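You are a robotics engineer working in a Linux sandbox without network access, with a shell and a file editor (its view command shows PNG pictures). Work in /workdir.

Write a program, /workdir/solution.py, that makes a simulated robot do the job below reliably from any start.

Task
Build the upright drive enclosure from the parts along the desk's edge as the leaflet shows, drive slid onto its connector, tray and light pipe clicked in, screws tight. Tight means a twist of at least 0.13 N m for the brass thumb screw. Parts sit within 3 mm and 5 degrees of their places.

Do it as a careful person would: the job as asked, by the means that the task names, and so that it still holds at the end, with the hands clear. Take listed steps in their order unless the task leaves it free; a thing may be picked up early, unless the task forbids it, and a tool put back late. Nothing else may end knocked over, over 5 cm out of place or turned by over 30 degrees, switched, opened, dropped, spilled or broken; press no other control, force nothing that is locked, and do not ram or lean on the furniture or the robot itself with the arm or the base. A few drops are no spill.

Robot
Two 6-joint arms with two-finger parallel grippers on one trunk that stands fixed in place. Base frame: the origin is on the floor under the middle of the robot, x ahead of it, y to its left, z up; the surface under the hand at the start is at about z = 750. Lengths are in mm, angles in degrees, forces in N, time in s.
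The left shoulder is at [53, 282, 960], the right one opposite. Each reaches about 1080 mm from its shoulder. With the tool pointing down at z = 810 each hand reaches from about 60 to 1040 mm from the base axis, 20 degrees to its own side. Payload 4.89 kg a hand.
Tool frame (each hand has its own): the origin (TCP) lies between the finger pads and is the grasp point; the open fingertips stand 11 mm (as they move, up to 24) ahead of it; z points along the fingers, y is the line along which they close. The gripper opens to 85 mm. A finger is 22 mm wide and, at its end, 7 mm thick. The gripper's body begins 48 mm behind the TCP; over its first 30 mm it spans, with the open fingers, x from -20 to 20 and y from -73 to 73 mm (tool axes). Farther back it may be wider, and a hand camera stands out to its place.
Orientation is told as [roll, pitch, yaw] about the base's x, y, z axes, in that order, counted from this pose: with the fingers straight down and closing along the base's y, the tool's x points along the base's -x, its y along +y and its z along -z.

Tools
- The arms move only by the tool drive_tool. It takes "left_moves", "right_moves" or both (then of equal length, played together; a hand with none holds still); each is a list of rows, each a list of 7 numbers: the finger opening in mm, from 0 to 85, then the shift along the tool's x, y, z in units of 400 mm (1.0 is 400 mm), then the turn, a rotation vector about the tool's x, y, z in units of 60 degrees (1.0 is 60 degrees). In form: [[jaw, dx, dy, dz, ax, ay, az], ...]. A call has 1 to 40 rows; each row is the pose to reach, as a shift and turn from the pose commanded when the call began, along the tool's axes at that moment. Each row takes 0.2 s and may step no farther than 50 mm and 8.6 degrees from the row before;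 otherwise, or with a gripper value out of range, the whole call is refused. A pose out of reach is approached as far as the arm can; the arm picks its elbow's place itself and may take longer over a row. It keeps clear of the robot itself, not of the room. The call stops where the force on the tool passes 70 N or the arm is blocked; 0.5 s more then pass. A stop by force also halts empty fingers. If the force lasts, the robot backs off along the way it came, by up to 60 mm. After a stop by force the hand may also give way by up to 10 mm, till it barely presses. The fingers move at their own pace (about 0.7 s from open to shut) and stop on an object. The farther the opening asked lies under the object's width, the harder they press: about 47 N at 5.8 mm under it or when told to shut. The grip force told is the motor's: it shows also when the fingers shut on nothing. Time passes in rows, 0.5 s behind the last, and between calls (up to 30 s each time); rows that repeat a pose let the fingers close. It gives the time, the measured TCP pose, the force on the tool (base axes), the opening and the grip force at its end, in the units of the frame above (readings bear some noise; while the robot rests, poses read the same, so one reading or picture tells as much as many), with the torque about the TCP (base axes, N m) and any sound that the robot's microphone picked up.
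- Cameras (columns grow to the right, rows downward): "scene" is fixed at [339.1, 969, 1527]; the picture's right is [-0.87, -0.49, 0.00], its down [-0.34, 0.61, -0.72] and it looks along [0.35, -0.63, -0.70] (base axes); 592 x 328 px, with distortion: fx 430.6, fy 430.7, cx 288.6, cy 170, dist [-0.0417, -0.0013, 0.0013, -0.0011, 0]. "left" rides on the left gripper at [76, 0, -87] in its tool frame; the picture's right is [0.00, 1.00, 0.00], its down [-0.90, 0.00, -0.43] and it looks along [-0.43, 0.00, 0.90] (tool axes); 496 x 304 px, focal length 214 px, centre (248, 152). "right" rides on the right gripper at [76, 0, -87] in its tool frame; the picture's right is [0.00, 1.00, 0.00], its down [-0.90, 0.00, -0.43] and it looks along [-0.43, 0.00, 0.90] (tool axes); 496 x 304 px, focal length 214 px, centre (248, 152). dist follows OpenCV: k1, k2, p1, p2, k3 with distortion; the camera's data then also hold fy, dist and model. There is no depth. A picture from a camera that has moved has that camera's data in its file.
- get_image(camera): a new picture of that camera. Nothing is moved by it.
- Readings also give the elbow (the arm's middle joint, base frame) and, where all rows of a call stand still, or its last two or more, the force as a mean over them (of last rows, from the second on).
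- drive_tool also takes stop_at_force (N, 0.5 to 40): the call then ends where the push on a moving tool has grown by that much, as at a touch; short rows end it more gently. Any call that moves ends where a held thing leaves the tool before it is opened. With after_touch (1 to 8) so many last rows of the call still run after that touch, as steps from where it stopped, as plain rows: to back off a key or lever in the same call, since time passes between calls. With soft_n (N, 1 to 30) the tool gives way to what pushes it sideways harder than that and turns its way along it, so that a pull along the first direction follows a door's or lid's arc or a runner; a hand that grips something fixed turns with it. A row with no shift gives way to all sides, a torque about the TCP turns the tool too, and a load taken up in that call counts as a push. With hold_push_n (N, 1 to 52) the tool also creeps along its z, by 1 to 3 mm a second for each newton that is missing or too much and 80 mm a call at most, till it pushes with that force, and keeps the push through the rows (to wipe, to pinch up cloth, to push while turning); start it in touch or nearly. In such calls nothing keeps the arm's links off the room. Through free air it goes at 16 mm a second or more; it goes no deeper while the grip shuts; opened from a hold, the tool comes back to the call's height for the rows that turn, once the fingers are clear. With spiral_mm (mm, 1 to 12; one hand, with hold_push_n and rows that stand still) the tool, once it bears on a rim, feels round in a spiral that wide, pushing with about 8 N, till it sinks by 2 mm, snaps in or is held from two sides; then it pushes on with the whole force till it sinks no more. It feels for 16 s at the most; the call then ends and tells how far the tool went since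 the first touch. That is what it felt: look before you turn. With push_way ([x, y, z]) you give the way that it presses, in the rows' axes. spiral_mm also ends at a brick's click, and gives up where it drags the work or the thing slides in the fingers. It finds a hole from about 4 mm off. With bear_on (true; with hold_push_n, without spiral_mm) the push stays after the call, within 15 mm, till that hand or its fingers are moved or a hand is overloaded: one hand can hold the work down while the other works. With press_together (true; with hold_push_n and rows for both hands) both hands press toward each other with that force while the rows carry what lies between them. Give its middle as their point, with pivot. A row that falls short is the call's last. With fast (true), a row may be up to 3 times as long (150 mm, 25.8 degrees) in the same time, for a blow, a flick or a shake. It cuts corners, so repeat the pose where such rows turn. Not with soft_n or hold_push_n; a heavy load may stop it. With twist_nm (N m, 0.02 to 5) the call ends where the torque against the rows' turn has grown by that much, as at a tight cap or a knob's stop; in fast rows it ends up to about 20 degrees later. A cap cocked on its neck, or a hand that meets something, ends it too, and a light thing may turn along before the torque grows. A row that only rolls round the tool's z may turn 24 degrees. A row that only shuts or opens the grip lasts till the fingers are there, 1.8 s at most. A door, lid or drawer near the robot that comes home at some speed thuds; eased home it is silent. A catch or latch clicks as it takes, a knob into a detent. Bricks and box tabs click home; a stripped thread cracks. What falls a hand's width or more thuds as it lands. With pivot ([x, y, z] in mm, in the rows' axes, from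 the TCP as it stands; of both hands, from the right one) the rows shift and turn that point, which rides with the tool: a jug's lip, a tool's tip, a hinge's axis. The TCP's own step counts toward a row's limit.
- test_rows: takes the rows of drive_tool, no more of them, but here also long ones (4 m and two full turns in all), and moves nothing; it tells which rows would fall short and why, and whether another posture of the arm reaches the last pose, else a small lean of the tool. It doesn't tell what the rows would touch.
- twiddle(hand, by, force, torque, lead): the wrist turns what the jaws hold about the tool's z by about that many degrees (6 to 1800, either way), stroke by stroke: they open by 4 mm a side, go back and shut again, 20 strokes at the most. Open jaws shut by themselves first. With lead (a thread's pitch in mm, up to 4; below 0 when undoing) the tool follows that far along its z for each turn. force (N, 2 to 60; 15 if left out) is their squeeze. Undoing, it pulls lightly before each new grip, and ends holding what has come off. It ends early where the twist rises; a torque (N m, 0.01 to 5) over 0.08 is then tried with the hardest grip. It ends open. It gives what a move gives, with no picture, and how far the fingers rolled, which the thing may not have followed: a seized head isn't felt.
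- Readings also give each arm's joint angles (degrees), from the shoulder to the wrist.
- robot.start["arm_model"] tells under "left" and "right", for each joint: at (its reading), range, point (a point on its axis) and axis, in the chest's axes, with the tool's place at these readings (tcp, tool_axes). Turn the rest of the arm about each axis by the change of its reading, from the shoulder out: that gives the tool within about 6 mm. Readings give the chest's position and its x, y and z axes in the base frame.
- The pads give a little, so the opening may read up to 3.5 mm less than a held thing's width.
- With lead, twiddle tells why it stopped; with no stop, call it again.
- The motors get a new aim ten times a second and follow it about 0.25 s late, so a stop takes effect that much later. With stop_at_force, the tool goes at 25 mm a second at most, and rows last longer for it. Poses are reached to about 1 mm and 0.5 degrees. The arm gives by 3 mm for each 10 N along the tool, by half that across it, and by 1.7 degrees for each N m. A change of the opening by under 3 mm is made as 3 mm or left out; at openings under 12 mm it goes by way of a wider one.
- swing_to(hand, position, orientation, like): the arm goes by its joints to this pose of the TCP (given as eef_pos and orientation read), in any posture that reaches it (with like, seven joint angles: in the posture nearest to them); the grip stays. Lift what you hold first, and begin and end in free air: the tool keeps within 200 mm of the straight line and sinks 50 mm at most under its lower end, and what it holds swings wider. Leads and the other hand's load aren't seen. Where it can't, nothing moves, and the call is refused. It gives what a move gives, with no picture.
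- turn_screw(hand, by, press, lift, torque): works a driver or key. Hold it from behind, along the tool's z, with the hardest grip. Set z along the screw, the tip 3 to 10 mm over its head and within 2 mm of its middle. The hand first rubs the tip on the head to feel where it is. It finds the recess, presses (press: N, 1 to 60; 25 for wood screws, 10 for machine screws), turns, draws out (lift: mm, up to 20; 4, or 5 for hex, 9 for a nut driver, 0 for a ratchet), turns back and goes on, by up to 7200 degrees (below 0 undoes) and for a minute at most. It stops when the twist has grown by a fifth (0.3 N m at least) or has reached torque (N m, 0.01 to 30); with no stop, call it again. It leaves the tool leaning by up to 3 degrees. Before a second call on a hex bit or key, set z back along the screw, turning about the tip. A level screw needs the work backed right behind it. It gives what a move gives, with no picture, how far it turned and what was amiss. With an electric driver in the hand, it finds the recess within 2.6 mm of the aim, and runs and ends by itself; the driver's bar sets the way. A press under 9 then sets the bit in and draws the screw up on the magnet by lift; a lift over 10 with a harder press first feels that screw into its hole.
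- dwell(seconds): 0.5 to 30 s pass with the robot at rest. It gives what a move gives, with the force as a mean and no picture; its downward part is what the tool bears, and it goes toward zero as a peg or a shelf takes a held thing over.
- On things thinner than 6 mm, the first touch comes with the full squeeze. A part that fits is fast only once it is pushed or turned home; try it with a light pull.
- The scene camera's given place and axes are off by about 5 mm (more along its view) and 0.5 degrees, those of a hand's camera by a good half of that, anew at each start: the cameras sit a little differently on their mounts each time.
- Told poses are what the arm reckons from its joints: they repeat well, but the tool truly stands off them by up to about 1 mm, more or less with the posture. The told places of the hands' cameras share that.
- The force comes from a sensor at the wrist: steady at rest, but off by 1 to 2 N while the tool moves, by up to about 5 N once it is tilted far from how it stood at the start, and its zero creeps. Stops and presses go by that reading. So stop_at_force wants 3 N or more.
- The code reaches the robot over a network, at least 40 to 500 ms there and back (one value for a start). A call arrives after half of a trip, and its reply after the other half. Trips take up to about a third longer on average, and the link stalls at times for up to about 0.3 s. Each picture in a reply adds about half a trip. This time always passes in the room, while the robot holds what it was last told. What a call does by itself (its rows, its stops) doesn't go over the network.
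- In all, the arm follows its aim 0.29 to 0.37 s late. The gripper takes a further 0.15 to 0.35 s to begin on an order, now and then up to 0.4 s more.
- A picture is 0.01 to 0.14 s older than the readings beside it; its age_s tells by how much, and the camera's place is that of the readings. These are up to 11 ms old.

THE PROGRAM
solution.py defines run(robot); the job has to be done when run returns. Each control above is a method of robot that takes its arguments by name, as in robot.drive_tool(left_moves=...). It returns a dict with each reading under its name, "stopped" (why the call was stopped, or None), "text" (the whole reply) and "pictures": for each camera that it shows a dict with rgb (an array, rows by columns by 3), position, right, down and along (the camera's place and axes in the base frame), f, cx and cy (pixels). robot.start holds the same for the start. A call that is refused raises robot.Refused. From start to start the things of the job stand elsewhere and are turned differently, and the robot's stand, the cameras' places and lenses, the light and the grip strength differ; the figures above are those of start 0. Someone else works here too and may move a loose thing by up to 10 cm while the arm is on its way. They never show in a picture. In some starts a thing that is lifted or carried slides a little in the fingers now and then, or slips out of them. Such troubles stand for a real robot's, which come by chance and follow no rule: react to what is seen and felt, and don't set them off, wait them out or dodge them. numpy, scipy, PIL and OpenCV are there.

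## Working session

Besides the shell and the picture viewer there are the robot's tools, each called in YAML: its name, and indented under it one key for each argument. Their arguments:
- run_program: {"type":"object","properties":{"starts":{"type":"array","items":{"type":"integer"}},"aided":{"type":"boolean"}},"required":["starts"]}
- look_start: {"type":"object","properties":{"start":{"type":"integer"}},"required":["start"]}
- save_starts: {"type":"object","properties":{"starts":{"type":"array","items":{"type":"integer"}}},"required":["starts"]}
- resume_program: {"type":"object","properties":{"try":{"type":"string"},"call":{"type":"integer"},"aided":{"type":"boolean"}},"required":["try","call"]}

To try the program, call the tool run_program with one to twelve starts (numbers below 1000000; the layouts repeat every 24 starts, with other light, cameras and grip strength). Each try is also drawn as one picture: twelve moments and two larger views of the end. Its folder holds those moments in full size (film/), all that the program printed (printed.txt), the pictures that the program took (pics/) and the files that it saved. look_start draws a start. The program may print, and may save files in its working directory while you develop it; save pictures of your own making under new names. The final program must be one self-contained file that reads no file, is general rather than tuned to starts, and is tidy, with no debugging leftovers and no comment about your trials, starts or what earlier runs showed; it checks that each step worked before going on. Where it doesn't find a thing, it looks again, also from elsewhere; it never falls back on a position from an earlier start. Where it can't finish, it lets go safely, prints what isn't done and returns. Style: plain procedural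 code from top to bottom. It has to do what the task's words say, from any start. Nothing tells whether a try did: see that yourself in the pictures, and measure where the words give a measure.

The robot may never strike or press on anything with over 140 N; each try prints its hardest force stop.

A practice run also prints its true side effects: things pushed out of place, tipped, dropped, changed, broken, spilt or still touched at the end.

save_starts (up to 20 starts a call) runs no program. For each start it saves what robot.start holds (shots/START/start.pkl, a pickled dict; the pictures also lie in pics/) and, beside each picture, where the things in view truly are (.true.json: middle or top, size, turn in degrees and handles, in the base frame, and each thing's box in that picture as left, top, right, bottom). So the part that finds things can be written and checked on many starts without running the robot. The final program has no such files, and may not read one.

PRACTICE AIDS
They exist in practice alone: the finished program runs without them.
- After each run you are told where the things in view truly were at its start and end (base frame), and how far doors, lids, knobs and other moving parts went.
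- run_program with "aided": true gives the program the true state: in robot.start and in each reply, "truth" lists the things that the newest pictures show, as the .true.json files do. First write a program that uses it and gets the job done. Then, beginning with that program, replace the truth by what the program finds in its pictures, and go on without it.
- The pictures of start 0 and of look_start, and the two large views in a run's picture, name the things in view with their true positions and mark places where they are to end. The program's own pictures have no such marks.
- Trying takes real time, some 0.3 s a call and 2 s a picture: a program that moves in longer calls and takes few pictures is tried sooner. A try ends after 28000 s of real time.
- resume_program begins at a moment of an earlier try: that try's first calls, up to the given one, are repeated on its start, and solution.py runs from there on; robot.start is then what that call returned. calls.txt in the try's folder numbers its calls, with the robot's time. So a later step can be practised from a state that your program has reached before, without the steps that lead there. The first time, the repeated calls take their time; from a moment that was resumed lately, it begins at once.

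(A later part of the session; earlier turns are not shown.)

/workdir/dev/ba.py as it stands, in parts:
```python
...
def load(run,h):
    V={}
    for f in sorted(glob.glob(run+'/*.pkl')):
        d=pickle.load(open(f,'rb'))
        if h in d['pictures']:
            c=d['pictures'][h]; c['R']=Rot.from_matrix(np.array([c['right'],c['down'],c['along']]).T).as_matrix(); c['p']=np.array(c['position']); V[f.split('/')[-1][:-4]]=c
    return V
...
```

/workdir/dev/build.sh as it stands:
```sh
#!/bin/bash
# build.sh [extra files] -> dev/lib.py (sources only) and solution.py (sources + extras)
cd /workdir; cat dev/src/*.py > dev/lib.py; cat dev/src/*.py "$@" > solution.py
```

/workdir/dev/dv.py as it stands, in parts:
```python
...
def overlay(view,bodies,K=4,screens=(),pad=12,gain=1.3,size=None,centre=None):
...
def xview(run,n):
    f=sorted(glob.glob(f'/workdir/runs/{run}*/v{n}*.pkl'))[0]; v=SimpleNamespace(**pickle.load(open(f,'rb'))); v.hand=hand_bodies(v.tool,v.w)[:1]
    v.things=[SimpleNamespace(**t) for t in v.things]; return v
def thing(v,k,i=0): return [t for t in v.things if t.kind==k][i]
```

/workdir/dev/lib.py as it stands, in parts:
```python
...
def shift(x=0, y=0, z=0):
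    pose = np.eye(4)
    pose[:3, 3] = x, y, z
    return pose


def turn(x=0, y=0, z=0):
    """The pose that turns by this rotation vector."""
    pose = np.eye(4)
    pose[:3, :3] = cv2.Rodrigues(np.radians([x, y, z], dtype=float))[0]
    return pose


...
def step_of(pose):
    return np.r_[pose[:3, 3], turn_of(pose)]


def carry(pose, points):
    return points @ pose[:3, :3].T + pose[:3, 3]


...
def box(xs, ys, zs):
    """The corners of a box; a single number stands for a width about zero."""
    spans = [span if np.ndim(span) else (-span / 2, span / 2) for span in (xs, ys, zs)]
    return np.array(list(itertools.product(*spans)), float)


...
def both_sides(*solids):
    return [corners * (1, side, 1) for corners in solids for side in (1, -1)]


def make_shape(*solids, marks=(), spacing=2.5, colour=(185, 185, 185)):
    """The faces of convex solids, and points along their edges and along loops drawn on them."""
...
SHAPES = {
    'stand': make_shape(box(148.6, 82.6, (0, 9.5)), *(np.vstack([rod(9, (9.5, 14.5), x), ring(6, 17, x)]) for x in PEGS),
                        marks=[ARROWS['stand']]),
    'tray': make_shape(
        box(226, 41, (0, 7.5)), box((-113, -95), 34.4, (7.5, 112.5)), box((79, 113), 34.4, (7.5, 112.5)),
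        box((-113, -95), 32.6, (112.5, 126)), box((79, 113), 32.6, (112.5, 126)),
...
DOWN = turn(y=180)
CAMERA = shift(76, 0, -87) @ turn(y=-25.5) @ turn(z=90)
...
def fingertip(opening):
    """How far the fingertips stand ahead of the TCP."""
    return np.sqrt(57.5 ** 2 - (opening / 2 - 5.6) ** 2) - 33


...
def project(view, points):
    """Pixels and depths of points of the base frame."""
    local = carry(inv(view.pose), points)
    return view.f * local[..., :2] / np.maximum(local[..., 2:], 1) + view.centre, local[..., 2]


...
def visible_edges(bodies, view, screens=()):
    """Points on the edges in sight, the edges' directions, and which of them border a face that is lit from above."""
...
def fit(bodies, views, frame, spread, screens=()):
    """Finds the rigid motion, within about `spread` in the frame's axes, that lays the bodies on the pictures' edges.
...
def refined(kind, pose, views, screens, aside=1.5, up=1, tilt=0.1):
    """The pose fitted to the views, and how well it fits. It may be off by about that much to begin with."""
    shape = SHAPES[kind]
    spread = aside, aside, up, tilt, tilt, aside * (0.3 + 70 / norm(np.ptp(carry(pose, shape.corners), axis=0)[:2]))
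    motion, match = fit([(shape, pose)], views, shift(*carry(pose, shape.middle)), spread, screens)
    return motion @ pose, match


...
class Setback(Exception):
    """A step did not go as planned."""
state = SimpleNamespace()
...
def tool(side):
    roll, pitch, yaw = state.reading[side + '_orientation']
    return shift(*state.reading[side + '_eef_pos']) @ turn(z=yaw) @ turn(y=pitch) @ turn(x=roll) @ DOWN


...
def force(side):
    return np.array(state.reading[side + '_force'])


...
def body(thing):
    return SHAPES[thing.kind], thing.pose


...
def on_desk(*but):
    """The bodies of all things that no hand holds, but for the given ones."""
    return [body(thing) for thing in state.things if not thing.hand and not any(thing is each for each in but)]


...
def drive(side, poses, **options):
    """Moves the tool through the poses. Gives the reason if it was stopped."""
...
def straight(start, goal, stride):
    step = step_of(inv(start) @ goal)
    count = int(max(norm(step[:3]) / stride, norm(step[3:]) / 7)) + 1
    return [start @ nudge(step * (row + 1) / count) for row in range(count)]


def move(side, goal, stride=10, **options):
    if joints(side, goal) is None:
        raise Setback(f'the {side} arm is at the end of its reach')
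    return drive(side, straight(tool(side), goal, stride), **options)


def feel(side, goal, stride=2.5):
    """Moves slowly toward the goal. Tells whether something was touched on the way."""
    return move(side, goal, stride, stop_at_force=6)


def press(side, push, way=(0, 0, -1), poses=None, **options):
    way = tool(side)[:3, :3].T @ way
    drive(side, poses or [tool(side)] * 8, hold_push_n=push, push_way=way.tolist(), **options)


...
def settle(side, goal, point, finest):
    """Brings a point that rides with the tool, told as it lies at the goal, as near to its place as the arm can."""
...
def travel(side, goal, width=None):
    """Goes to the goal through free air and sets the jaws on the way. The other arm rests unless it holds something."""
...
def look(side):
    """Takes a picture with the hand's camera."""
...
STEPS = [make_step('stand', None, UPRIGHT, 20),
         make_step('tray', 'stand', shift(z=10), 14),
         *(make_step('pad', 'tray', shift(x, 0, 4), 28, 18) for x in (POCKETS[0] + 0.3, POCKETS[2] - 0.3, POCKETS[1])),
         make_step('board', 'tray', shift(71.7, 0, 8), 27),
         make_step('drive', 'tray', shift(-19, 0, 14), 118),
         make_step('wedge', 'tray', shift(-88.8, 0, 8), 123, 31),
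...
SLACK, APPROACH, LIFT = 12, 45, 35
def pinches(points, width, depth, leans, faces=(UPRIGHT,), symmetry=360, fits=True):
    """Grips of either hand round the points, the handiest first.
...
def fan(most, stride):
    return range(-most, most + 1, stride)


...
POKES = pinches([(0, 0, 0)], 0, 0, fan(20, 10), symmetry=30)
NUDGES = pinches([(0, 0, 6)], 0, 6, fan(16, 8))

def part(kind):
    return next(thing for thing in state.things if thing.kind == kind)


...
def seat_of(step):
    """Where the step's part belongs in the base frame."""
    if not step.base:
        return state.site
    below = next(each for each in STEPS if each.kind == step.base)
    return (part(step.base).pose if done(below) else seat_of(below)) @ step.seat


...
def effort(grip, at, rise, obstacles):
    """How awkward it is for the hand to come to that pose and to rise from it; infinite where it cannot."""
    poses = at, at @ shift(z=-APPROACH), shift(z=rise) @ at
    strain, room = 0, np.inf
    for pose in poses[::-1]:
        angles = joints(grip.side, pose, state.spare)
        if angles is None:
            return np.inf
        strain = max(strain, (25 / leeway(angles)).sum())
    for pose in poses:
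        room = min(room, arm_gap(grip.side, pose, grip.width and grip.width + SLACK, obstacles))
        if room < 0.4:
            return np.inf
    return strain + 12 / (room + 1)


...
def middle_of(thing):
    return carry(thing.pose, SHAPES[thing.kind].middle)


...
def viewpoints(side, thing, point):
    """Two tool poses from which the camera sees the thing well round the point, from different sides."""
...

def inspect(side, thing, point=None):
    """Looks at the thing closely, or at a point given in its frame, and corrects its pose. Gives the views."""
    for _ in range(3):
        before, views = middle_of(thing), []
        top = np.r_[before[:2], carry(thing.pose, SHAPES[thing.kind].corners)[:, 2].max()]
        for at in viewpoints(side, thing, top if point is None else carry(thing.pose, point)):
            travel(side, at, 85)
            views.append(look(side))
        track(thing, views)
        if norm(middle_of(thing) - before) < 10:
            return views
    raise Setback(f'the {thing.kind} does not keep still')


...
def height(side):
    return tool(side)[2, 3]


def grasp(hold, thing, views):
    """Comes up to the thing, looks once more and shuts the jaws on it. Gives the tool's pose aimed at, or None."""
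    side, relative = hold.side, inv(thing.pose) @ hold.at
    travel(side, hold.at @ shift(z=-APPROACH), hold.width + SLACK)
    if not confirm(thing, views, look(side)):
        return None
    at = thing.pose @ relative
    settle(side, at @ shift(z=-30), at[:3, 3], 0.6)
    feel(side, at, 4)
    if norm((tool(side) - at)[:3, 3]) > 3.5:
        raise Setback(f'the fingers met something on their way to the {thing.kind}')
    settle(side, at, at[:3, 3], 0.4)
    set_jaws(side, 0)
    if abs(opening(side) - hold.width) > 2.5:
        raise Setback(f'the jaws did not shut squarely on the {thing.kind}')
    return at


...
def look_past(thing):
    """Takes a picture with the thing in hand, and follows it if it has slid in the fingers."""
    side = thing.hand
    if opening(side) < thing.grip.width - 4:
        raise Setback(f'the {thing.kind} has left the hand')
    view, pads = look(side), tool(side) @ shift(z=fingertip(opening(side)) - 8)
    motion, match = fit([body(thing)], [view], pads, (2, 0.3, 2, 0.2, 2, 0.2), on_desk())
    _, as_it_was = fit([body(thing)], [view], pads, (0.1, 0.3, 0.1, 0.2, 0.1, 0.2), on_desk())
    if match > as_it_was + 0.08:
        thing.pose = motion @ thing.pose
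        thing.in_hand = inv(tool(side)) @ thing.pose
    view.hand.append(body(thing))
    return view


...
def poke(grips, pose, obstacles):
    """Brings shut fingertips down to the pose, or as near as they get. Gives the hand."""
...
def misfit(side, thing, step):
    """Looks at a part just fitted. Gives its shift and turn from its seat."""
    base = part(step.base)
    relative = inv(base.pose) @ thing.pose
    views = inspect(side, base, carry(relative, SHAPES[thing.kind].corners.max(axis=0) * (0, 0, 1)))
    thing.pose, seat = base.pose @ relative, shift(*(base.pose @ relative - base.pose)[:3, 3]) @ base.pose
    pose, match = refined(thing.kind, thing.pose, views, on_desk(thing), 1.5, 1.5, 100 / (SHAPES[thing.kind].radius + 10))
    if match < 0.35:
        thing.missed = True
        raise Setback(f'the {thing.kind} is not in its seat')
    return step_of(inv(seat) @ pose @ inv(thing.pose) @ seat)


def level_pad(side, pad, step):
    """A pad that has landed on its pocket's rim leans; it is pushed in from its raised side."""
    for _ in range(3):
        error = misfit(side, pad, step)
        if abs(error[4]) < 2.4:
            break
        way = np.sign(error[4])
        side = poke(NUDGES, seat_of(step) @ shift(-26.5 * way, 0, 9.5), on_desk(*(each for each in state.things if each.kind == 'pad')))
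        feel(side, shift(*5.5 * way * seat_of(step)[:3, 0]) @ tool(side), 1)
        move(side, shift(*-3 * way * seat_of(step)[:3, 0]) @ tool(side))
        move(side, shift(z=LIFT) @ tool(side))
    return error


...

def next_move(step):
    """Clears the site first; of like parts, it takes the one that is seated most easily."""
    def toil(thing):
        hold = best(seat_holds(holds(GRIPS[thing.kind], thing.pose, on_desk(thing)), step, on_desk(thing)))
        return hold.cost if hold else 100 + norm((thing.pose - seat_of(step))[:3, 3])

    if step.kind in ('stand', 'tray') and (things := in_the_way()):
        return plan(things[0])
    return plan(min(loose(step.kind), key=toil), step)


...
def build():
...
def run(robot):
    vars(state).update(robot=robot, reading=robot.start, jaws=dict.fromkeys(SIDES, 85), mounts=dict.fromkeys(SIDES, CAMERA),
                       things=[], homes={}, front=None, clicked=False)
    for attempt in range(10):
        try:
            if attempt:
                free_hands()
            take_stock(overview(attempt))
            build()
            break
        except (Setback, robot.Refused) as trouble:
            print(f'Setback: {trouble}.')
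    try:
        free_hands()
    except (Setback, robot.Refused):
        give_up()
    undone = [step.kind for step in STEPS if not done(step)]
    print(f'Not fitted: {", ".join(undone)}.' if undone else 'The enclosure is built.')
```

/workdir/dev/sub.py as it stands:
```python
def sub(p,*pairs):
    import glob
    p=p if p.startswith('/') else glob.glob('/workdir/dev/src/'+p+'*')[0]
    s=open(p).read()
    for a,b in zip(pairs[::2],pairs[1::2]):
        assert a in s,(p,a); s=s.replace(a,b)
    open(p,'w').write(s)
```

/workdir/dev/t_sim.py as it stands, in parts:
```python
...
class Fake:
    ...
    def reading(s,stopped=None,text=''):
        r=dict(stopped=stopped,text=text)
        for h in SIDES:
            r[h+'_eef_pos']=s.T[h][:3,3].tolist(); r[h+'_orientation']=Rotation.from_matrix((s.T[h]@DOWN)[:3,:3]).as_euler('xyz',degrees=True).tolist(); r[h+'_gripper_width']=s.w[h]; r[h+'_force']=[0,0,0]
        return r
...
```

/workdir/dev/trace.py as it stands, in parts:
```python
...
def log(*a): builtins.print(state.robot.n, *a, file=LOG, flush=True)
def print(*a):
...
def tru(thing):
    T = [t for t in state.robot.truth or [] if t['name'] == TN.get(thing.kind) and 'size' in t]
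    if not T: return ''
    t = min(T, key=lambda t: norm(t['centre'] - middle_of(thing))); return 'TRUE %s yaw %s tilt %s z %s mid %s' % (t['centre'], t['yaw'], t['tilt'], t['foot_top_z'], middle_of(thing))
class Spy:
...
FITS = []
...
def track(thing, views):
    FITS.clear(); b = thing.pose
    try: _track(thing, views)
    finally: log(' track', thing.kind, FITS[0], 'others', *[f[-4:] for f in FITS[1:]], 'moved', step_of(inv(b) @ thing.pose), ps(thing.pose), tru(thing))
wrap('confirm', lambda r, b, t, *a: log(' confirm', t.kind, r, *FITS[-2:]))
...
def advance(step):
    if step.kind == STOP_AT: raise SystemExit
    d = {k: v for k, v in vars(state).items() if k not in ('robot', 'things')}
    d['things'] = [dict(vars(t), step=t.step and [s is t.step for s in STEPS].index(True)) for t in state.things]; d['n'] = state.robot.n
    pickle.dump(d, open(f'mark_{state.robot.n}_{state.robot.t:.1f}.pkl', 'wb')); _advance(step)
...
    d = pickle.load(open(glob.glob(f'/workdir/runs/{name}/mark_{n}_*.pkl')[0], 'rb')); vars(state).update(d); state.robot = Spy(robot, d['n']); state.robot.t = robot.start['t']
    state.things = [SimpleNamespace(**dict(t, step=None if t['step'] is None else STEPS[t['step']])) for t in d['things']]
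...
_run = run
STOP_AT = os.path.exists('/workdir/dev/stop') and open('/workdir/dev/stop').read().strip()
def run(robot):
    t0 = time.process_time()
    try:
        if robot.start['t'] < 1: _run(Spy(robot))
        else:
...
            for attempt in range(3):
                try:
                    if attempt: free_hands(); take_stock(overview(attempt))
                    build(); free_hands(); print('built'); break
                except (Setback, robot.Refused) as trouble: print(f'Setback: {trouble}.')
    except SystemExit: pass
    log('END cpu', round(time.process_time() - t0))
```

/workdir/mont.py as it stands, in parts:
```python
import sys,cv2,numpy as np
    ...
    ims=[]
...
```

View /workdir/runs/027_start19/film.png

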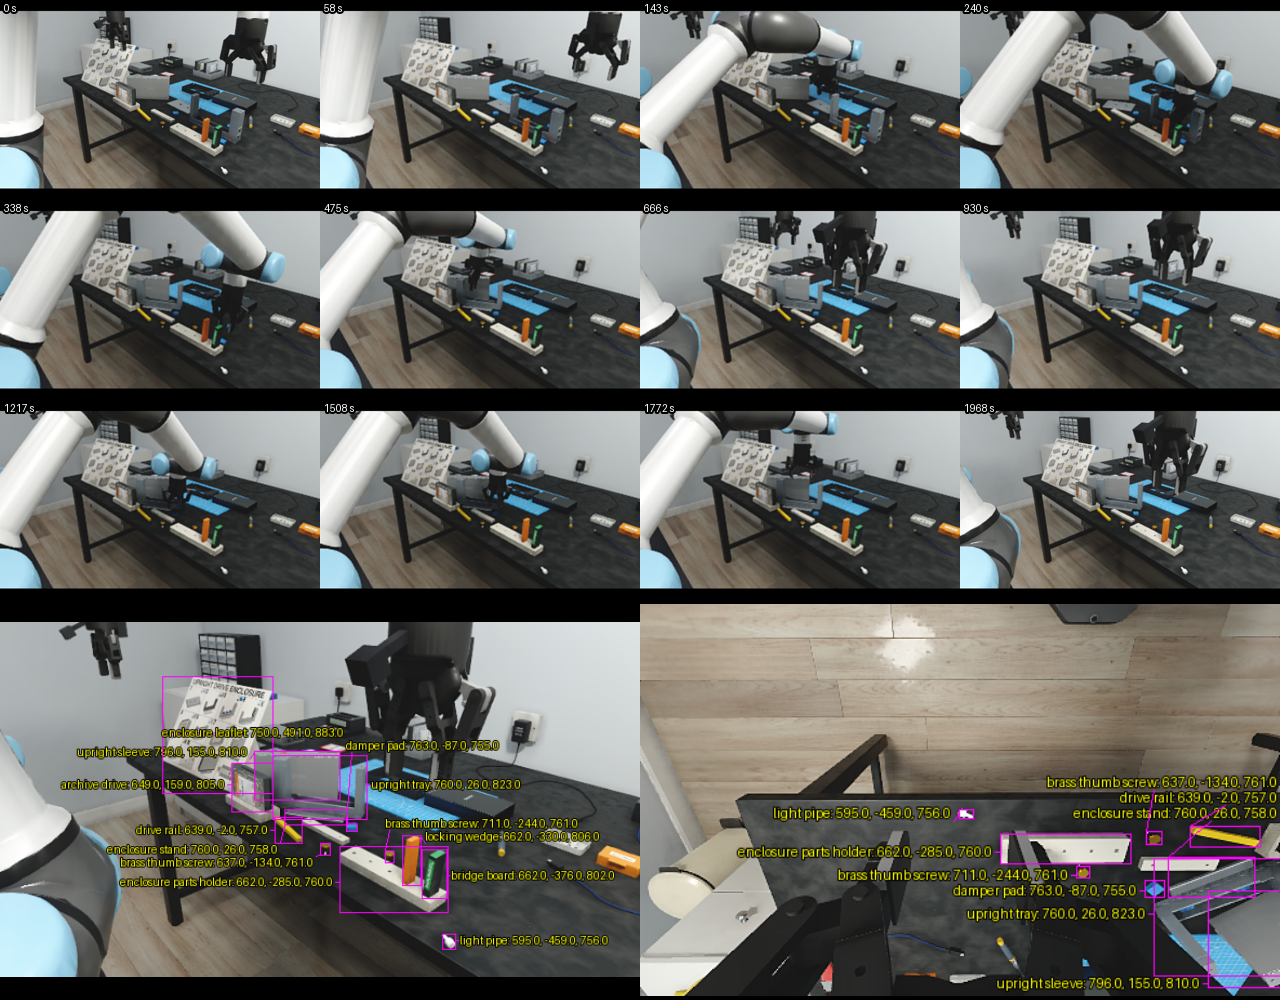

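```bash
cd /workdir && cat > /tmp/e.py <<'E'
from sub import sub
sub('/workdir/dev/trace.py', '''            name, n = open('/workdir/dev/resume').read().split()
            d = pickle.load(open(glob.glob(f'/workdir/runs/{name}/mark_{n}_*.pkl')[0], 'rb')); vars(state).update(d); state.robot = Spy(robot, d['n']); state.robot.t = robot.start['t']
            state.things = [SimpleNamespace(**dict(t, step=None if t['step'] is None else STEPS[t['step']])) for t in d['things']]
''', '''            begin(robot, *open('/workdir/dev/resume').read().split())
''', '''_run = run
''', '''def begin(robot, name, n):
    d = pickle.load(open(glob.glob(f'/workdir/runs/{name}/mark_{n}_*.pkl')[0], 'rb')); vars(state).update(d); state.robot = Spy(robot, d['n']); state.robot.t = robot.start['t']
    state.things = [SimpleNamespace(**dict(t, step=None if t['step'] is None else STEPS[t['step']])) for t in d['things']]
    if 'left_eef_pos' in robot.start: state.reading = robot.start
_run = run
''')
E
dev/py /tmp/e.py
cat > dev/x.py <<'E'

def run(robot):
    begin(robot, '027_start19', 204); s = 'right'; state.jaws[s] = 36; state.spare = 3
    feel(s, tool(s) @ shift(z=25), 2); press(s, 10); r = state.reading
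    print(r['right_eef_pos'], r['right_force'], r['right_torque'], carry(inv(tool(s)) @ part('tray').pose, box((-113, -95), 32.6, (126, 126))[::2]))
    move(s, tool(s) @ shift(z=-80)); r = state.reading; print(r['right_force'], r['right_torque'])
    T = part('tray').pose
    for yaw in 0, 30, 60, 90, 120, 150, 180:
        out = []
        for d in (30, 36, 42, 48, 54, 60, 68, 76) if yaw < 130 else (45, 60, 75, 90, 100, 110, 120):
            g = T @ shift(-113 - d, 0, 126) @ turn(z=yaw) @ DOWN
            if not out: travel(s, shift(z=25) @ g)
            else: move(s, shift(z=height(s) - g[2, 3]) @ g)
            hit = feel(s, shift(z=-96) @ g, 4)
            out.append((d, round(g[2, 3] - height(s), 1) if hit else None))
            move(s, shift(z=8) @ tool(s))
            if not hit: break
        print(yaw, *(f'{d}:{z}' for d, z in out))
E
dev/build.sh dev/trace.py dev/x.py
```

```text
(no output)
```

resume_program:
  try: "027_start19"
  call: 215
  aided: true

```text
start 19: the program ran to its end; ended at 812 s after 91 calls; force stops 0; side effects: none; picture: runs/028_start19/film.png
truly, at the start (base frame, mm): enclosure stand middle [845.0, -56.0, 758.0], turned 88.0 degrees; damper pad middle [763.0, -87.0, 755.0], turned 142.0 degrees; damper pad middle [845.0, -324.0, 755.0], turned 114.0 degrees; damper pad middle [726.0, -365.0, 755.0], turned -175.0 degrees; bridge board middle [662.0, -376.0, 802.0], turned 0.0 degrees; locking wedge middle [662.0, -330.0, 806.0], turned -90.0 degrees; drive rail middle [639.0, -2.0, 757.0], turned -102.0 degrees; upright sleeve middle [796.0, 155.0, 810.0], turned 133.0 degrees; upright tray middle [775.0, -288.0, 813.0], turned -90.0 degrees; archive drive middle [649.0, 159.0, 805.0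], turned -1.0 degrees; brass thumb screw middle [711.0, -244.0, 761.0], turned -50.0 degrees; brass thumb screw middle [637.0, -134.0, 761.0], turned 6.0 degrees; light pipe middle [595.0, -459.0, 756.0], turned 65.0 degrees; archive drive holder middle [649.0, 159.0, 761.0], turned -91.0 degrees; enclosure parts holder middle [662.0, -285.0, 760.0], turned -90.0 degrees; rail holder middle [702.0, -60.0, 755.0], turned -90.0 degrees
truly, at the end (base frame, mm): enclosure stand middle [761.0, 26.0, 758.0], turned 121.0 degrees; damper pad middle [763.0, -87.0, 755.0], turned 142.0 degrees; damper pad middle [741.0, 61.0, 769.0], turned -149.0 degrees; damper pad middle [792.0, -27.0, 769.0], turned -59.0 degrees; bridge board middle [662.0, -376.0, 802.0], turned 0.0 degrees; locking wedge middle [662.0, -330.0, 806.0], turned -90.0 degrees; drive rail middle [639.0, -2.0, 757.0], turned -102.0 degrees; upright sleeve middle [796.0, 155.0, 810.0], turned 133.0 degrees; upright tray middle [761.0, 26.0, 823.0], turned 121.0 degrees; archive drive middle [649.0, 159.0, 805.0], turned -1.0 degrees; brass thumb screw middle [711.0, -244.0, 761.0], turned -50.0 degrees; brass thumb screw middle [637.0, -134.0, 761.0], turned 6.0 degrees; light pipe middle [595.0, -459.0, 756.0], turned 65.0 degrees; rail holder middle [702.0, -60.0, 755.0], turned -90.0 degrees; enclosure tray middle [1053.0, 3.0, 769.0], turned -89.0 degrees; enclosure sleeve middle [1057.0, -213.0, 771.0], turned -88.0 degrees
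truly, parts that move: screw box lid turns from 0 (shut) to 150 (open) degrees: -0 at the start, -0 to -0 on the way, -0 at the end
206 [763.8, -86.8, 797.6] [1.7, -0.5, 9.4] [0.17, -0.12, 0.01] [[-73.6 -37.8 -79.6]
 [-43.7 -25.7 -84.2]
 [-80.2 -21.1 -78.6]
 [-50.3  -9.  -83.3]] 
207 [0.1, 0.1, -0.2] [0.02, 0.0, 0.04] 
222 0 30:83.6 36:83.6 42:83.7 48:83.7 54:None 
237 30 30:83.8 36:83.6 42:83.5 48:83.6 54:None 
252 60 30:-15.9 36:18.2 42:22.1 48:25.4 54:None 
274 90 30:-12.7 36:17.0 42:20.7 48:23.5 54:40.0 60:54.3 68:None 
289 120 30:-2.0 36:18.2 42:22.3 48:24.7 54:None 
292 150 45:None 
295 180 45:None
```

```bash
cd /workdir
cat > dev/x.py <<'E'

def run(robot):
    begin(robot, '027_start19', 204); s = 'right'; state.jaws[s] = 36; state.spare = 3
    move(s, tool(s) @ shift(z=-80))
    T = part('tray').pose
    for yaw, ds in (180, (52, 66, 80, 95, 102, 110, 118)), (150, (55, 70, 85, 100)), (120, (56,)), (-30, (48, 51, 54)), (0, (51, 54)):
        out = []
        for d in ds:
            g = T @ shift(-113 - d, 0, 126) @ turn(z=yaw) @ DOWN
            if not out: travel(s, shift(z=-40) @ g)
            else: move(s, shift(z=height(s) - g[2, 3]) @ g)
            hit = feel(s, shift(z=-106) @ g, 4)
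            out.append((d, round(g[2, 3] - height(s), 1) if hit else None))
            move(s, shift(z=-40) @ g)
        print(yaw, *(f'{d}:{z}' for d, z in out))
    for spin in 0, 45, 90, -45, -90:
        out = []
        for d in 115, 135, 155, 180, 205:
            g = T @ shift(-113 - d, 0, 126) @ turn(y=65) @ turn(z=spin) @ DOWN
            try:
                if not out: travel(s, shift(z=45) @ g)
                else: move(s, shift(z=height(s) - g[2, 3]) @ g)
                hit = feel(s, shift(z=-60) @ g, 4)
            except Setback as e: print(e); break
            out.append((carry(inv(tool(s)) @ T, np.array([-113, 0, 126.])).round(), bool(hit)))
            move(s, shift(z=30) @ tool(s))
        print('spin', spin, *(f'{d}{"" if z else "?"}' for d, z in out))
E
dev/build.sh dev/trace.py dev/x.py
```

```text
(no output)
```

resume_program:
  try: "027_start19"
  call: 215
  aided: true

```text
start 19: the program ran to its end; ended at 966 s after 130 calls; force stops 0; side effects: none; picture: runs/029_start19/film.png
truly, at the start (base frame, mm): enclosure stand middle [845.0, -56.0, 758.0], turned 88.0 degrees; damper pad middle [763.0, -87.0, 755.0], turned 142.0 degrees; damper pad middle [845.0, -324.0, 755.0], turned 114.0 degrees; damper pad middle [726.0, -365.0, 755.0], turned -175.0 degrees; bridge board middle [662.0, -376.0, 802.0], turned 0.0 degrees; locking wedge middle [662.0, -330.0, 806.0], turned -90.0 degrees; drive rail middle [639.0, -2.0, 757.0], turned -102.0 degrees; upright sleeve middle [796.0, 155.0, 810.0], turned 133.0 degrees; upright tray middle [775.0, -288.0, 813.0], turned -90.0 degrees; archive drive middle [649.0, 159.0, 805.0], turned -1.0 degrees; brass thumb screw middle [711.0, -244.0, 761.0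], turned -50.0 degrees; brass thumb screw middle [637.0, -134.0, 761.0], turned 6.0 degrees; light pipe middle [595.0, -459.0, 756.0], turned 65.0 degrees; archive drive holder middle [649.0, 159.0, 761.0], turned -91.0 degrees; enclosure parts holder middle [662.0, -285.0, 760.0], turned -90.0 degrees; rail holder middle [702.0, -60.0, 755.0], turned -90.0 degrees
truly, at the end (base frame, mm): enclosure stand middle [760.0, 25.0, 758.0], turned 121.0 degrees; damper pad middle [763.0, -87.0, 755.0], turned 142.0 degrees; damper pad middle [792.0, -27.0, 769.0], turned -59.0 degrees; bridge board middle [662.0, -376.0, 802.0], turned 0.0 degrees; locking wedge middle [662.0, -330.0, 806.0], turned -90.0 degrees; drive rail middle [639.0, -2.0, 757.0], turned -102.0 degrees; upright sleeve middle [796.0, 155.0, 810.0], turned 133.0 degrees; upright tray middle [760.0, 25.0, 823.0], turned 121.0 degrees; archive drive middle [649.0, 159.0, 805.0], turned -1.0 degrees; brass thumb screw middle [711.0, -244.0, 761.0], turned -50.0 degrees; brass thumb screw middle [637.0, -134.0, 761.0], turned 6.0 degrees; light pipe middle [595.0, -459.0, 756.0], turned 65.0 degrees; screwdriver middle [974.0, -349.0, 757.0], turned -153.0 degrees; enclosure sleeve middle [1057.0, -213.0, 771.0], turned -88.0 degrees; square usb plug middle [946.0, -481.0, 756.0], turned 160.0 degrees; enclosure tray middle [1053.0, 3.0, 769.0], turned -89.0 degrees
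truly, parts that move: black enclosure power switch turns from -12 (shut) to 12 (open) degrees: -12 at the start, -12 to -12 on the way, -12 at the end
226 180 52:91.6 66:84.8 80:84.3 95:None 102:None 110:None 118:None 
238 150 55:None 70:None 85:None 100:None 
241 120 56:None 
251 -30 48:83.6 51:83.7 54:None 
257 0 51:83.4 54:None 
272 spin 0 [-79.  -0. -89.]? [ -53.    1. -115.] [ -37.   -0. -154.] [ -43.    1. -179.] [ -41.   -0. -209.]? 
287 spin 45 [ -27.  -27. -109.] [ -26.  -26. -132.] [ -26.  -26. -154.] [ -26.  -26. -181.] [ -29.  -29. -209.]? 
303 spin 90 [   0.  -37. -110.] [   0.  -37. -131.] [  -1.  -37. -154.] [  -0.  -38. -182.] [  -1.  -41. -209.]? 
319 spin -45 [ -28.   29. -109.] [ -26.   26. -131.] [ -26.   27. -153.] [ -26.   27. -181.] [ -29.   29. -209.]? 
334 spin -90 [  -1.   37. -109.] [   0.   38. -132.] [  -1.   38. -153.] [   1.   37. -182.] [   2.   41. -209.]?
```

```bash
cd /workdir && cat > /tmp/e.py <<'E'
from sub import sub
sub('20', '''                  carry(CAMERA, box(46, 46, (-30, 2))),
                  box((30, 95), 40, (-150, -105)), spacing=8)''', '''                  box((-54, -30), 34, (-135, -83)), box((30, 95), 40, (-150, -105)),
                  carry(CAMERA, box(46, 46, (-30, 2))), spacing=8)''')
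E
dev/py /tmp/e.py
cat > /tmp/a.py <<'E'
from dv import *
ims=[]
for r,n in [('027_start18','0141'),('027_start18','0200'),('027_start19','0151'),('027_start4','0224'),('027_start4','0267'),('027_start4','0181')]:
    v=xview(r,n); t=[t for t in v.things if t.hand][0]
    sides = make_shape(*both_sides(box((7, 11.4), (v.w/2+1.25, v.w/2+6.5), (-26.5+13.1, 7.3+13.1))), spacing=1)
    im=overlay(v,[body(t)],centre=middle_of(t),pad=45,size=(400,400),gain=1.0)
    ims.append(cv2.resize(im,(400,400)))
cv2.imwrite('/workdir/v/a.png',np.vstack([np.hstack(ims[:3]),np.hstack(ims[3:])]))
E
dev/py /tmp/a.py
```

```text
(no output)
```

View /workdir/v/a.png

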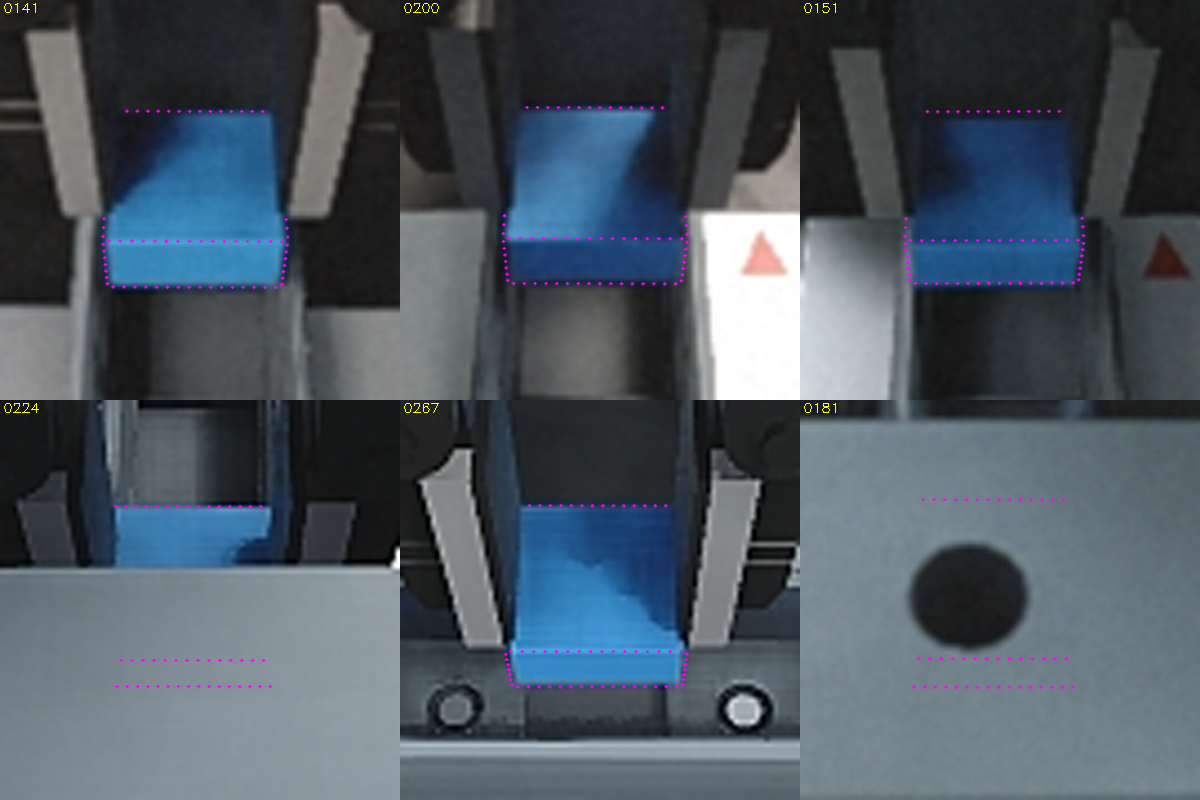

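```bash
cd /workdir && cat > dev/x.py <<'E'

def pad_truth(s, x):
    look(s); c = carry(part('tray').pose, np.array([x, 0, 9.]))
    T = [t for t in state.robot.truth if t['name'] == 'damper pad' and norm(t['centre'] - c) < 15]
    return [(t['centre'], t['yaw'], t['tilt'], t['foot_top_z']) for t in T]
def rel(s): return carry(inv(part('tray').pose) @ tool(s), np.array([0, 0, fingertip(0)]))
def run(robot):
    begin(robot, '027_start18', 181); s = 'left'; state.jaws[s] = 85; state.spare = 3
    T = part('tray').pose
    state.things = [t for t in state.things if t.kind != 'pad']
    print(pad_truth(s, 40))
    for name, y0, f, dy in ('centre', 2, 4, -6), ('edge', 5, 3, -6), ('edge10', 5, 10, -6):
        g = T @ shift(40, y0, 19) @ turn(y=-8) @ DOWN @ shift(z=-fingertip(0))
        travel(s, shift(z=14) @ g, 0); settle(s, shift(z=12) @ g, g[:3, 3], 0.3)
        feel(s, shift(z=-20) @ tool(s), 2); a = rel(s)
        press(s, f); b = rel(s)
        press(s, f, poses=straight(tool(s), shift(*dy * T[:3, 1]) @ tool(s), 0.6)); c = rel(s); F = T[:3, :3].T @ force(s)
        move(s, shift(z=30) @ tool(s))
        t = pad_truth(s, 40); print(name, a, b, c, F, t)
        if t and t[0][2] < 2: break
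E
dev/build.sh dev/trace.py dev/x.py
```

```text
(no output)
```

resume_program:
  try: "027_start18"
  call: 214
  aided: true

```text
start 18: the program ran to its end; ended at 616 s after 15 calls; force stops 0; side effects: none; picture: runs/030_start18/film.png
truly, at the start (base frame, mm): enclosure stand middle [833.0, 37.0, 758.0], turned -97.0 degrees; damper pad middle [694.0, -2.0, 755.0], turned -76.0 degrees; damper pad middle [642.0, 259.0, 755.0], turned 35.0 degrees; bridge board middle [707.0, -275.0, 802.0], turned 0.0 degrees; locking wedge middle [707.0, -229.0, 806.0], turned -90.0 degrees; drive rail middle [888.0, -135.0, 757.0], turned -74.0 degrees; upright sleeve middle [817.0, 269.0, 810.0], turned -86.0 degrees; upright tray middle [807.0, -230.0, 813.0], turned 81.0 degrees; archive drive middle [729.0, 217.0, 805.0], turned 3.0 degrees; brass thumb screw middle [683.0, 4.0, 771.0], turned -113.0 degrees; brass thumb screw middle [661.0, -46.0, 761.0], turned -107.0 degrees; light pipe middle [634.0, 105.0, 756.0], turned -89.0 degrees; archive drive holder middle [729.0, 217.0, 761.0], turned -87.0 degrees; enclosure leaflet middle [776.0, 632.0, 883.0], turned -80.0 degrees; enclosure parts holder middle [707.0, -184.0, 760.0], turned -90.0 degrees; hard drive middle [985.0, 525.0, 763.0], turned -86.0 degrees
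truly, at the end (base frame, mm): enclosure stand middle [820.0, 12.0, 758.0], turned -91.0 degrees; damper pad middle [820.0, -28.0, 769.0], turned 179.0 degrees; damper pad middle [820.0, 72.0, 771.0], turned 90.0 degrees; bridge board middle [707.0, -275.0, 802.0], turned 0.0 degrees; locking wedge middle [707.0, -229.0, 806.0], turned -90.0 degrees; drive rail middle [888.0, -135.0, 757.0], turned -74.0 degrees; upright sleeve middle [817.0, 269.0, 810.0], turned -86.0 degrees; upright tray middle [820.0, 12.0, 823.0], turned -90.0 degrees; archive drive middle [729.0, 217.0, 805.0], turned 3.0 degrees; brass thumb screw middle [808.0, -176.0, 762.0], turned -83.0 degrees; brass thumb screw middle [661.0, -46.0, 761.0], turned -107.0 degrees; light pipe middle [634.0, 105.0, 756.0], turned -89.0 degrees; rail holder middle [752.0, 40.0, 755.0], turned -90.0 degrees; enclosure parts holder middle [707.0, -184.0, 760.0], turned -90.0 degrees; archive drive holder middle [729.0, 217.0, 761.0], turned -87.0 degrees; enclosure tray middle [1103.0, 103.0, 769.0], turned -89.0 degrees
truly, parts that move: screw box lid turns from 0 (shut) to 150 (open) degrees: -0 at the start, -0 to -0 on the way, -0 at the end
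182 [([821.0, -28.0, 771.0], 177.0, 11, [764.0, 778.0])] 
196 centre [40.2  1.7 17.8] [40.3  1.8 17.7] [39.6 -2.  17. ] [-0.6  4.7  3.1] [([820.0, -28.0, 769.0], 179.0, 0, [764.0, 774.0])]
```

```bash
cd /workdir; cat > dev/x.py <<'E'

def pad_truth(s, x):
    look(s); c = carry(part('tray').pose, np.array([x, 0, 9.]))
    T = [t for t in state.robot.truth if t['name'] == 'damper pad' and norm(t['centre'] - c) < 15]
    return [(t['centre'], t['yaw'], t['tilt'], t['foot_top_z']) for t in T]
def rel(s): return carry(inv(part('tray').pose) @ tool(s), np.array([0, 0, fingertip(0)]))
def run(robot):
    begin(robot, '027_start18', 181); s = 'left'; state.jaws[s] = 85; state.spare = 3
    T = part('tray').pose
    state.things = [t for t in state.things if t.kind != 'pad']
    for x in 40, -62:
        for rx in 4, 7, 10:
            s = poke(NUDGES, T @ shift(x, 0, 14), on_desk()); a = rel(s)
            press(s, 4); b = rel(s); F0 = T[:3, :3].T @ force(s)
            if b[2] > 16.3:
                A = np.linspace(0, 4 * np.pi, 39); R = np.minimum(1, A / 7)
                drive(s, [shift(*T[:3, :3] @ (rx * r * np.cos(a), 3.5 * r * np.sin(a), 0)) @ tool(s) for a, r in zip(A, R)] + [tool(s)])
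            c = rel(s); F = T[:3, :3].T @ force(s); o = state.reading[s + '_orientation']
            move(s, shift(z=30) @ tool(s))
            t = pad_truth(s, x); print(x, s, o, a, b, F0, c, F, t)
            if b[2] < 16.3: break
E
dev/build.sh dev/trace.py dev/x.py
```

```text
(no output)
```

resume_program:
  try: "027_start18"
  call: 214
  aided: true

```text
start 18: the program ran to its end; ended at 706 s after 65 calls; force stops 0; side effects: none; picture: runs/031_start18/film.png
truly, at the start (base frame, mm): enclosure stand middle [833.0, 37.0, 758.0], turned -97.0 degrees; damper pad middle [694.0, -2.0, 755.0], turned -76.0 degrees; damper pad middle [642.0, 259.0, 755.0], turned 35.0 degrees; bridge board middle [707.0, -275.0, 802.0], turned 0.0 degrees; locking wedge middle [707.0, -229.0, 806.0], turned -90.0 degrees; drive rail middle [888.0, -135.0, 757.0], turned -74.0 degrees; upright sleeve middle [817.0, 269.0, 810.0], turned -86.0 degrees; upright tray middle [807.0, -230.0, 813.0], turned 81.0 degrees; archive drive middle [729.0, 217.0, 805.0], turned 3.0 degrees; brass thumb screw middle [683.0, 4.0, 771.0], turned -113.0 degrees; brass thumb screw middle [661.0, -46.0, 761.0], turned -107.0 degrees; light pipe middle [634.0, 105.0, 756.0], turned -89.0 degrees; archive drive holder middle [729.0, 217.0, 761.0], turned -87.0 degrees; enclosure leaflet middle [776.0, 632.0, 883.0], turned -80.0 degrees; enclosure parts holder middle [707.0, -184.0, 760.0], turned -90.0 degrees; hard drive middle [985.0, 525.0, 763.0], turned -86.0 degrees
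truly, at the end (base frame, mm): enclosure stand middle [819.0, 12.0, 758.0], turned -90.0 degrees; damper pad middle [820.0, -28.0, 769.0], turned 180.0 degrees; damper pad middle [819.0, 74.0, 769.0], turned 91.0 degrees; bridge board middle [707.0, -275.0, 802.0], turned 0.0 degrees; locking wedge middle [707.0, -229.0, 806.0], turned -90.0 degrees; drive rail middle [888.0, -135.0, 757.0], turned -74.0 degrees; upright sleeve middle [817.0, 269.0, 810.0], turned -86.0 degrees; upright tray middle [819.0, 12.0, 823.0], turned -90.0 degrees; archive drive middle [729.0, 217.0, 805.0], turned 3.0 degrees; brass thumb screw middle [808.0, -176.0, 762.0], turned -83.0 degrees; brass thumb screw middle [661.0, -46.0, 761.0], turned -107.0 degrees; light pipe middle [634.0, 105.0, 756.0], turned -89.0 degrees; rail holder middle [752.0, 40.0, 755.0], turned -90.0 degrees; archive drive holder middle [729.0, 217.0, 761.0], turned -87.0 degrees; enclosure parts holder middle [707.0, -184.0, 760.0], turned -90.0 degrees; enclosure tray middle [1103.0, 103.0, 769.0], turned -89.0 degrees
196 40 left [-0.1, 15.9, 90.2] [40.9 -0.4 18.8] [40.9 -0.4 18.8] [-0.1 -0.2  3.9] [41.1 -0.5 16.4] [-0.2 -0.9  2.9] [([820.0, -28.0, 769.0], 179.0, 0, [764.0, 774.0])] 
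210 40 left [-0.2, 15.9, 90.2] [41.2 -0.8 16.3] [41.2 -0.8 16.3] [ 0.5 -0.2  4. ] [41.2 -0.8 16.3] [ 0.5 -0.2  4. ] [([820.0, -28.0, 769.0], 179.0, 0, [764.0, 774.0])] 
219 -62 left [-0.4, 7.7, -89.9] [-62.5  -0.1  18.5] [-62.4  -0.1  18.4] [-1.4 -1.1  3.9] [-60.7  -0.9  18.5] [ 1.5 -5.3  7.7] [([820.0, 73.0, 771.0], 91.0, 11, [764.0, 778.0])] 
233 -62 left [0.1, 8.2, -89.8] [-62.4  -0.4  18.6] [-62.3  -0.4  18.5] [-1.7 -0.7  3.8] [-61.8  -0.4  17.1] [-0.5 -0.5 -0.2] [([819.0, 74.0, 769.0], 91.0, 0, [764.0, 774.0])] 
246 -62 left [0.1, 8.1, -89.8] [-62.8  -0.3  15.5] [-62.5  -0.4  14.7] [-1.8 -1.5  4. ] [-62.5  -0.4  14.7] [-1.8 -1.5  4. ] [([819.0, 74.0, 769.0], 91.0, 0, [764.0, 774.0])]
```

```bash
cd /workdir; cat > /tmp/e.py <<'E'
from sub import sub
sub('80', '''    motion, match = fit([body(thing)], [view], pads, (2, 0.3, 2, 0.2, 2, 0.2), on_desk())
    _, as_it_was = fit([body(thing)], [view], pads, (0.1, 0.3, 0.1, 0.2, 0.1, 0.2), on_desk())
    if match > as_it_was + 0.08:
        thing.pose = motion @ thing.pose
''', '''    motion, match = fit([body(thing)], [view], pads, (2, 0.3, 2, 0.2, 2, 0.2), on_desk())
    _, as_it_was = fit([body(thing)], [view], pads, (0.1, 0.3, 0.1, 0.2, 0.1, 0.2), on_desk())
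    edges = visible_edges([body(thing)], view, on_desk())[0]
    if match > as_it_was + 0.08 and abs(project(view, carry(motion, edges))[0] - project(view, edges)[0]).max() > 2.5:
        thing.pose = motion @ thing.pose
''', '''    base = part(step.base)
    relative = inv(base.pose) @ thing.pose
    views = inspect(side, base, carry(relative, SHAPES[thing.kind].corners.max(axis=0) * (0, 0, 1)))
    thing.pose, seat = base.pose @ relative, shift(*(base.pose @ relative - base.pose)[:3, 3]) @ base.pose
    pose, match = refined(thing.kind, thing.pose, views, on_desk(thing), 1.5, 1.5, 100 / (SHAPES[thing.kind].radius + 10))
''', '''    base = part(step.base)
    relative = inv(base.pose) @ thing.pose
    views = inspect(side, base, subject=thing)
    thing.pose, seat = base.pose @ relative, shift(*(base.pose @ relative - base.pose)[:3, 3]) @ base.pose
    fits = [refined(thing.kind, shift(*along * seat[:3, 0]) @ thing.pose, views, on_desk(thing), 1.5, 1.5, 120 / SHAPES[thing.kind].radius)
            for along in (fan(18, 6) if thing.kind == 'pad' else [0])]
    pose, match = max(fits, key=lambda result: result[1])
''', '''    """A pad that has landed on its pocket's rim leans; it is pushed in from its raised side."""
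    for _ in range(3):
        error = misfit(side, pad, step)
        if abs(error[4]) < 2.4:
            break
        way = np.sign(error[4])
        side = poke(NUDGES, seat_of(step) @ shift(-26.5 * way, 0, 9.5), on_desk(*(each for each in state.things if each.kind == 'pad')))
        feel(side, shift(*5.5 * way * seat_of(step)[:3, 0]) @ tool(side), 1)
        move(side, shift(*-3 * way * seat_of(step)[:3, 0]) @ tool(side))
        move(side, shift(z=LIFT) @ tool(side))
    return error
''', '''    """A pad that has landed on its pocket's rim is rubbed round under the fingertips till it drops in."""
    error = misfit(side, pad, step)
    for reach in 5, 6, 8, 10:
        if error[2] < 0.9 and norm(error[3:5]) < 3.5:
            break
        side = poke(NUDGES, seat_of(step) @ shift(error[0], 0, 10), on_desk(pad))
        press(side, 4)
        angles = np.linspace(0, 4 * np.pi, 39)
        path = np.minimum(1, angles / 7) * [reach * np.cos(angles) - error[0], 3.5 * np.sin(angles), 0 * angles]
        drive(side, [shift(*seat_of(step)[:3, :3] @ point) @ tool(side) for point in [*path.T, (-error[0], 0, 0)]])
        move(side, shift(z=LIFT) @ tool(side))
        error = misfit(side, pad, step)
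    return error
''', '''    if norm((tool(side) - at)[:3, 3]) > 3.5:
        raise''', '''    state.shunned.append(at)
    if norm((tool(side) - at)[:3, 3]) > 3.5:
        raise''', '''        raise Setback(f'the jaws did not shut squarely on the {thing.kind}')
    return at''', '''        raise Setback(f'the jaws did not shut squarely on the {thing.kind}')
    return state.shunned.pop()''', 'things=[], homes={},', 'things=[], homes={}, shunned=[],', 'for attempt in range(10):', 'for attempt in range(ATTEMPTS):',
'''def next_move(step):''', '''ATTEMPTS = 12


def next_move(step):''')
sub('60', "NUDGES = pinches([(0, 0, 6)], 0, 6, fan(16, 8))", "NUDGES = pinches([(0, 0, 6)], 0, 6, fan(24, 8))",
'''    return strain + 12 / (room + 1)''', '''    return strain + 12 / (room + 1) + sum(6 * (norm(step_of(inv(at) @ failed)) < 7) for failed in state.shunned)''')
sub('70', '''def inspect(side, thing, point=None):
    """Looks at the thing closely, or at a point given in its frame, and corrects its pose. Gives the views."""
    for _ in range(3):
        before, views = middle_of(thing), []
        top = np.r_[before[:2], carry(thing.pose, SHAPES[thing.kind].corners)[:, 2].max()]
        for at in viewpoints(side, thing, top if point is None else carry(thing.pose, point)):
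''', '''def inspect(side, thing, point=None, subject=None):
    """Looks closely at the thing, at a point in its frame or at a subject on it, and corrects its pose."""
    subject = subject or thing
    for _ in range(3):
        before, views = middle_of(thing), []
        top = np.r_[middle_of(subject)[:2], carry(subject.pose, SHAPES[subject.kind].corners)[:, 2].max()]
        for at in viewpoints(side, subject, top if point is None else carry(thing.pose, point)):
''')
sub('/workdir/dev/trace.py', "log(' track', thing.kind, FITS[0], 'others', *[f[-4:] for f in FITS[1:]], 'moved'", "log(' track', thing.kind, max(f[-4:] for f in FITS), 'moved'",
"_run = run\n", "_run = run; ATTEMPTS = 3\n", "vars(state).update(d); state.robot", "state.shunned = []; vars(state).update(d); state.robot",
"'TRUE %s yaw %s tilt %s z %s mid %s' % (t['centre'], t['yaw'], t['tilt'], t['foot_top_z'], middle_of(thing))", "'TRUE-mid %s yaw %d tilt %s' % (t['centre'] - middle_of(thing), t['yaw'], t['tilt'])",
"mark_{state.robot.n}_{state.robot.t:.1f}", "mark_{state.robot.n}_{step.kind}")
E
dev/py /tmp/e.py; grep -n 'state' dev/t_plan.py dev/t_sim.py | head -20; cat dev/t_sim.py | tail -25
```

```text
dev/t_plan.py:4:    state.things=things_of(s)
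dev/t_plan.py:5:    for t in state.things:
dev/t_plan.py:9:    state.front=FR[s]; state.homes={t.kind:t.pose[:2,3] for t in state.things}; state.spare=8
dev/t_plan.py:11:    setup(s); T,state.site=pickle.load(open(f'/tmp/fail{s}.pkl','rb')); state.spare=6
dev/t_plan.py:12:    state.things=[SimpleNamespace(**dict(t,step=None if t['step'] is None else STEPS[t['step']])) for t in T]
dev/t_plan.py:18:            print('  ',g.side,g.fits,at[:3,2],at[:3,0],'desk %.0f'%arm_gap(g.side,at,g.width+SLACK,[]),[(u.kind,int(r)) for u in state.things if u is not t and (r:=min(arm_gap(g.side,p,g.width+SLACK,[body(u)]) for p in P))<min(2,arm_gap(g.side,at,g.width+SLACK,[]))])
dev/t_plan.py:25:        state.spare=11; choose_site(); state.spare=6; t1=time.time(); out.append('site'+ps(state.site)); ims.append(draw(state.things,str(s),FR[s],extra=envelope(state.site)))
dev/t_plan.py:34:    except Setback as e: out.append('!!! '+str(e)); t1=time.time(); pickle.dump(([dict(vars(t),step=t.step and [x is t.step for x in STEPS].index(True)) for t in state.things],state.site),open(f'/tmp/fail{s}.pkl','wb'))
dev/t_sim.py:26:def flook(side): state.lens=dict(f=214,centre=np.array([247.5,151.5])); state.robot.pics+=1; return SimpleNamespace(hand=[])
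dev/t_sim.py:32:    state.robot.next_w=hold.width; r=_grasp(hold,*a); state.robot.next_w=None; return r
    def twiddle(s,hand,**o): s.T[hand]=shift(z=-5)@s.T[hand]@turn(z=-100); s.w[hand]=29; return s.reading('torque')
def flook(side): state.lens=dict(f=214,centre=np.array([247.5,151.5])); state.robot.pics+=1; return SimpleNamespace(hand=[])
def fover(a):
    for side,st in STATIONS.items():
        for x,y,yaw,lean in st: travel(side,shift(x-15*(a%2),y+25*SIDES[side]*(a%3),1060)@turn(z=yaw)@turn(y=-lean)@DOWN,85); flook(side)
_grasp=lib.grasp
def fgrasp(hold,*a):
    state.robot.next_w=hold.width; r=_grasp(hold,*a); state.robot.next_w=None; return r
def fsink(side,level,*a): move(side,shift(z=level-height(side))@tool(side))
def fpins(t,pose,aside,depth): line_up(t,pose); move(t.hand,shift(z=-10)@tool(t.hand))
def ffeel(side,goal,stride=0):
    if held(side): goal=shift(z=9)@goal
    return move(side,goal)
lib.look=flook; lib.overview=fover; lib.track=lambda *a:None; lib.confirm=lambda *a:True; lib.look_past=lambda t:flook(t.hand); lib.grasp=fgrasp; lib.sink=fsink; lib.sink_pins=fpins; lib.feel=ffeel
lib.refined=lambda k,P,*a:(P,1)
class Stop(Exception): pass
def fprint(m):
    print('  ',m)
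    if 'Setback' in m: print(''.join(traceback.format_tb(sys.exc_info()[2])[2:]).replace('/workdir/dev/lib.py','')); raise Stop
lib.print=fprint
for s in map(int,sys.argv[1:]):
    lib.take_stock=lambda v:setup(s); r=Fake(); t0=time.time()
    try: run(r)
    except Stop: pass
    print(s,'calls',r.calls,'rows',r.rows,'pics',r.pics,'%.0fs'%(time.time()-t0),flush=True)
```

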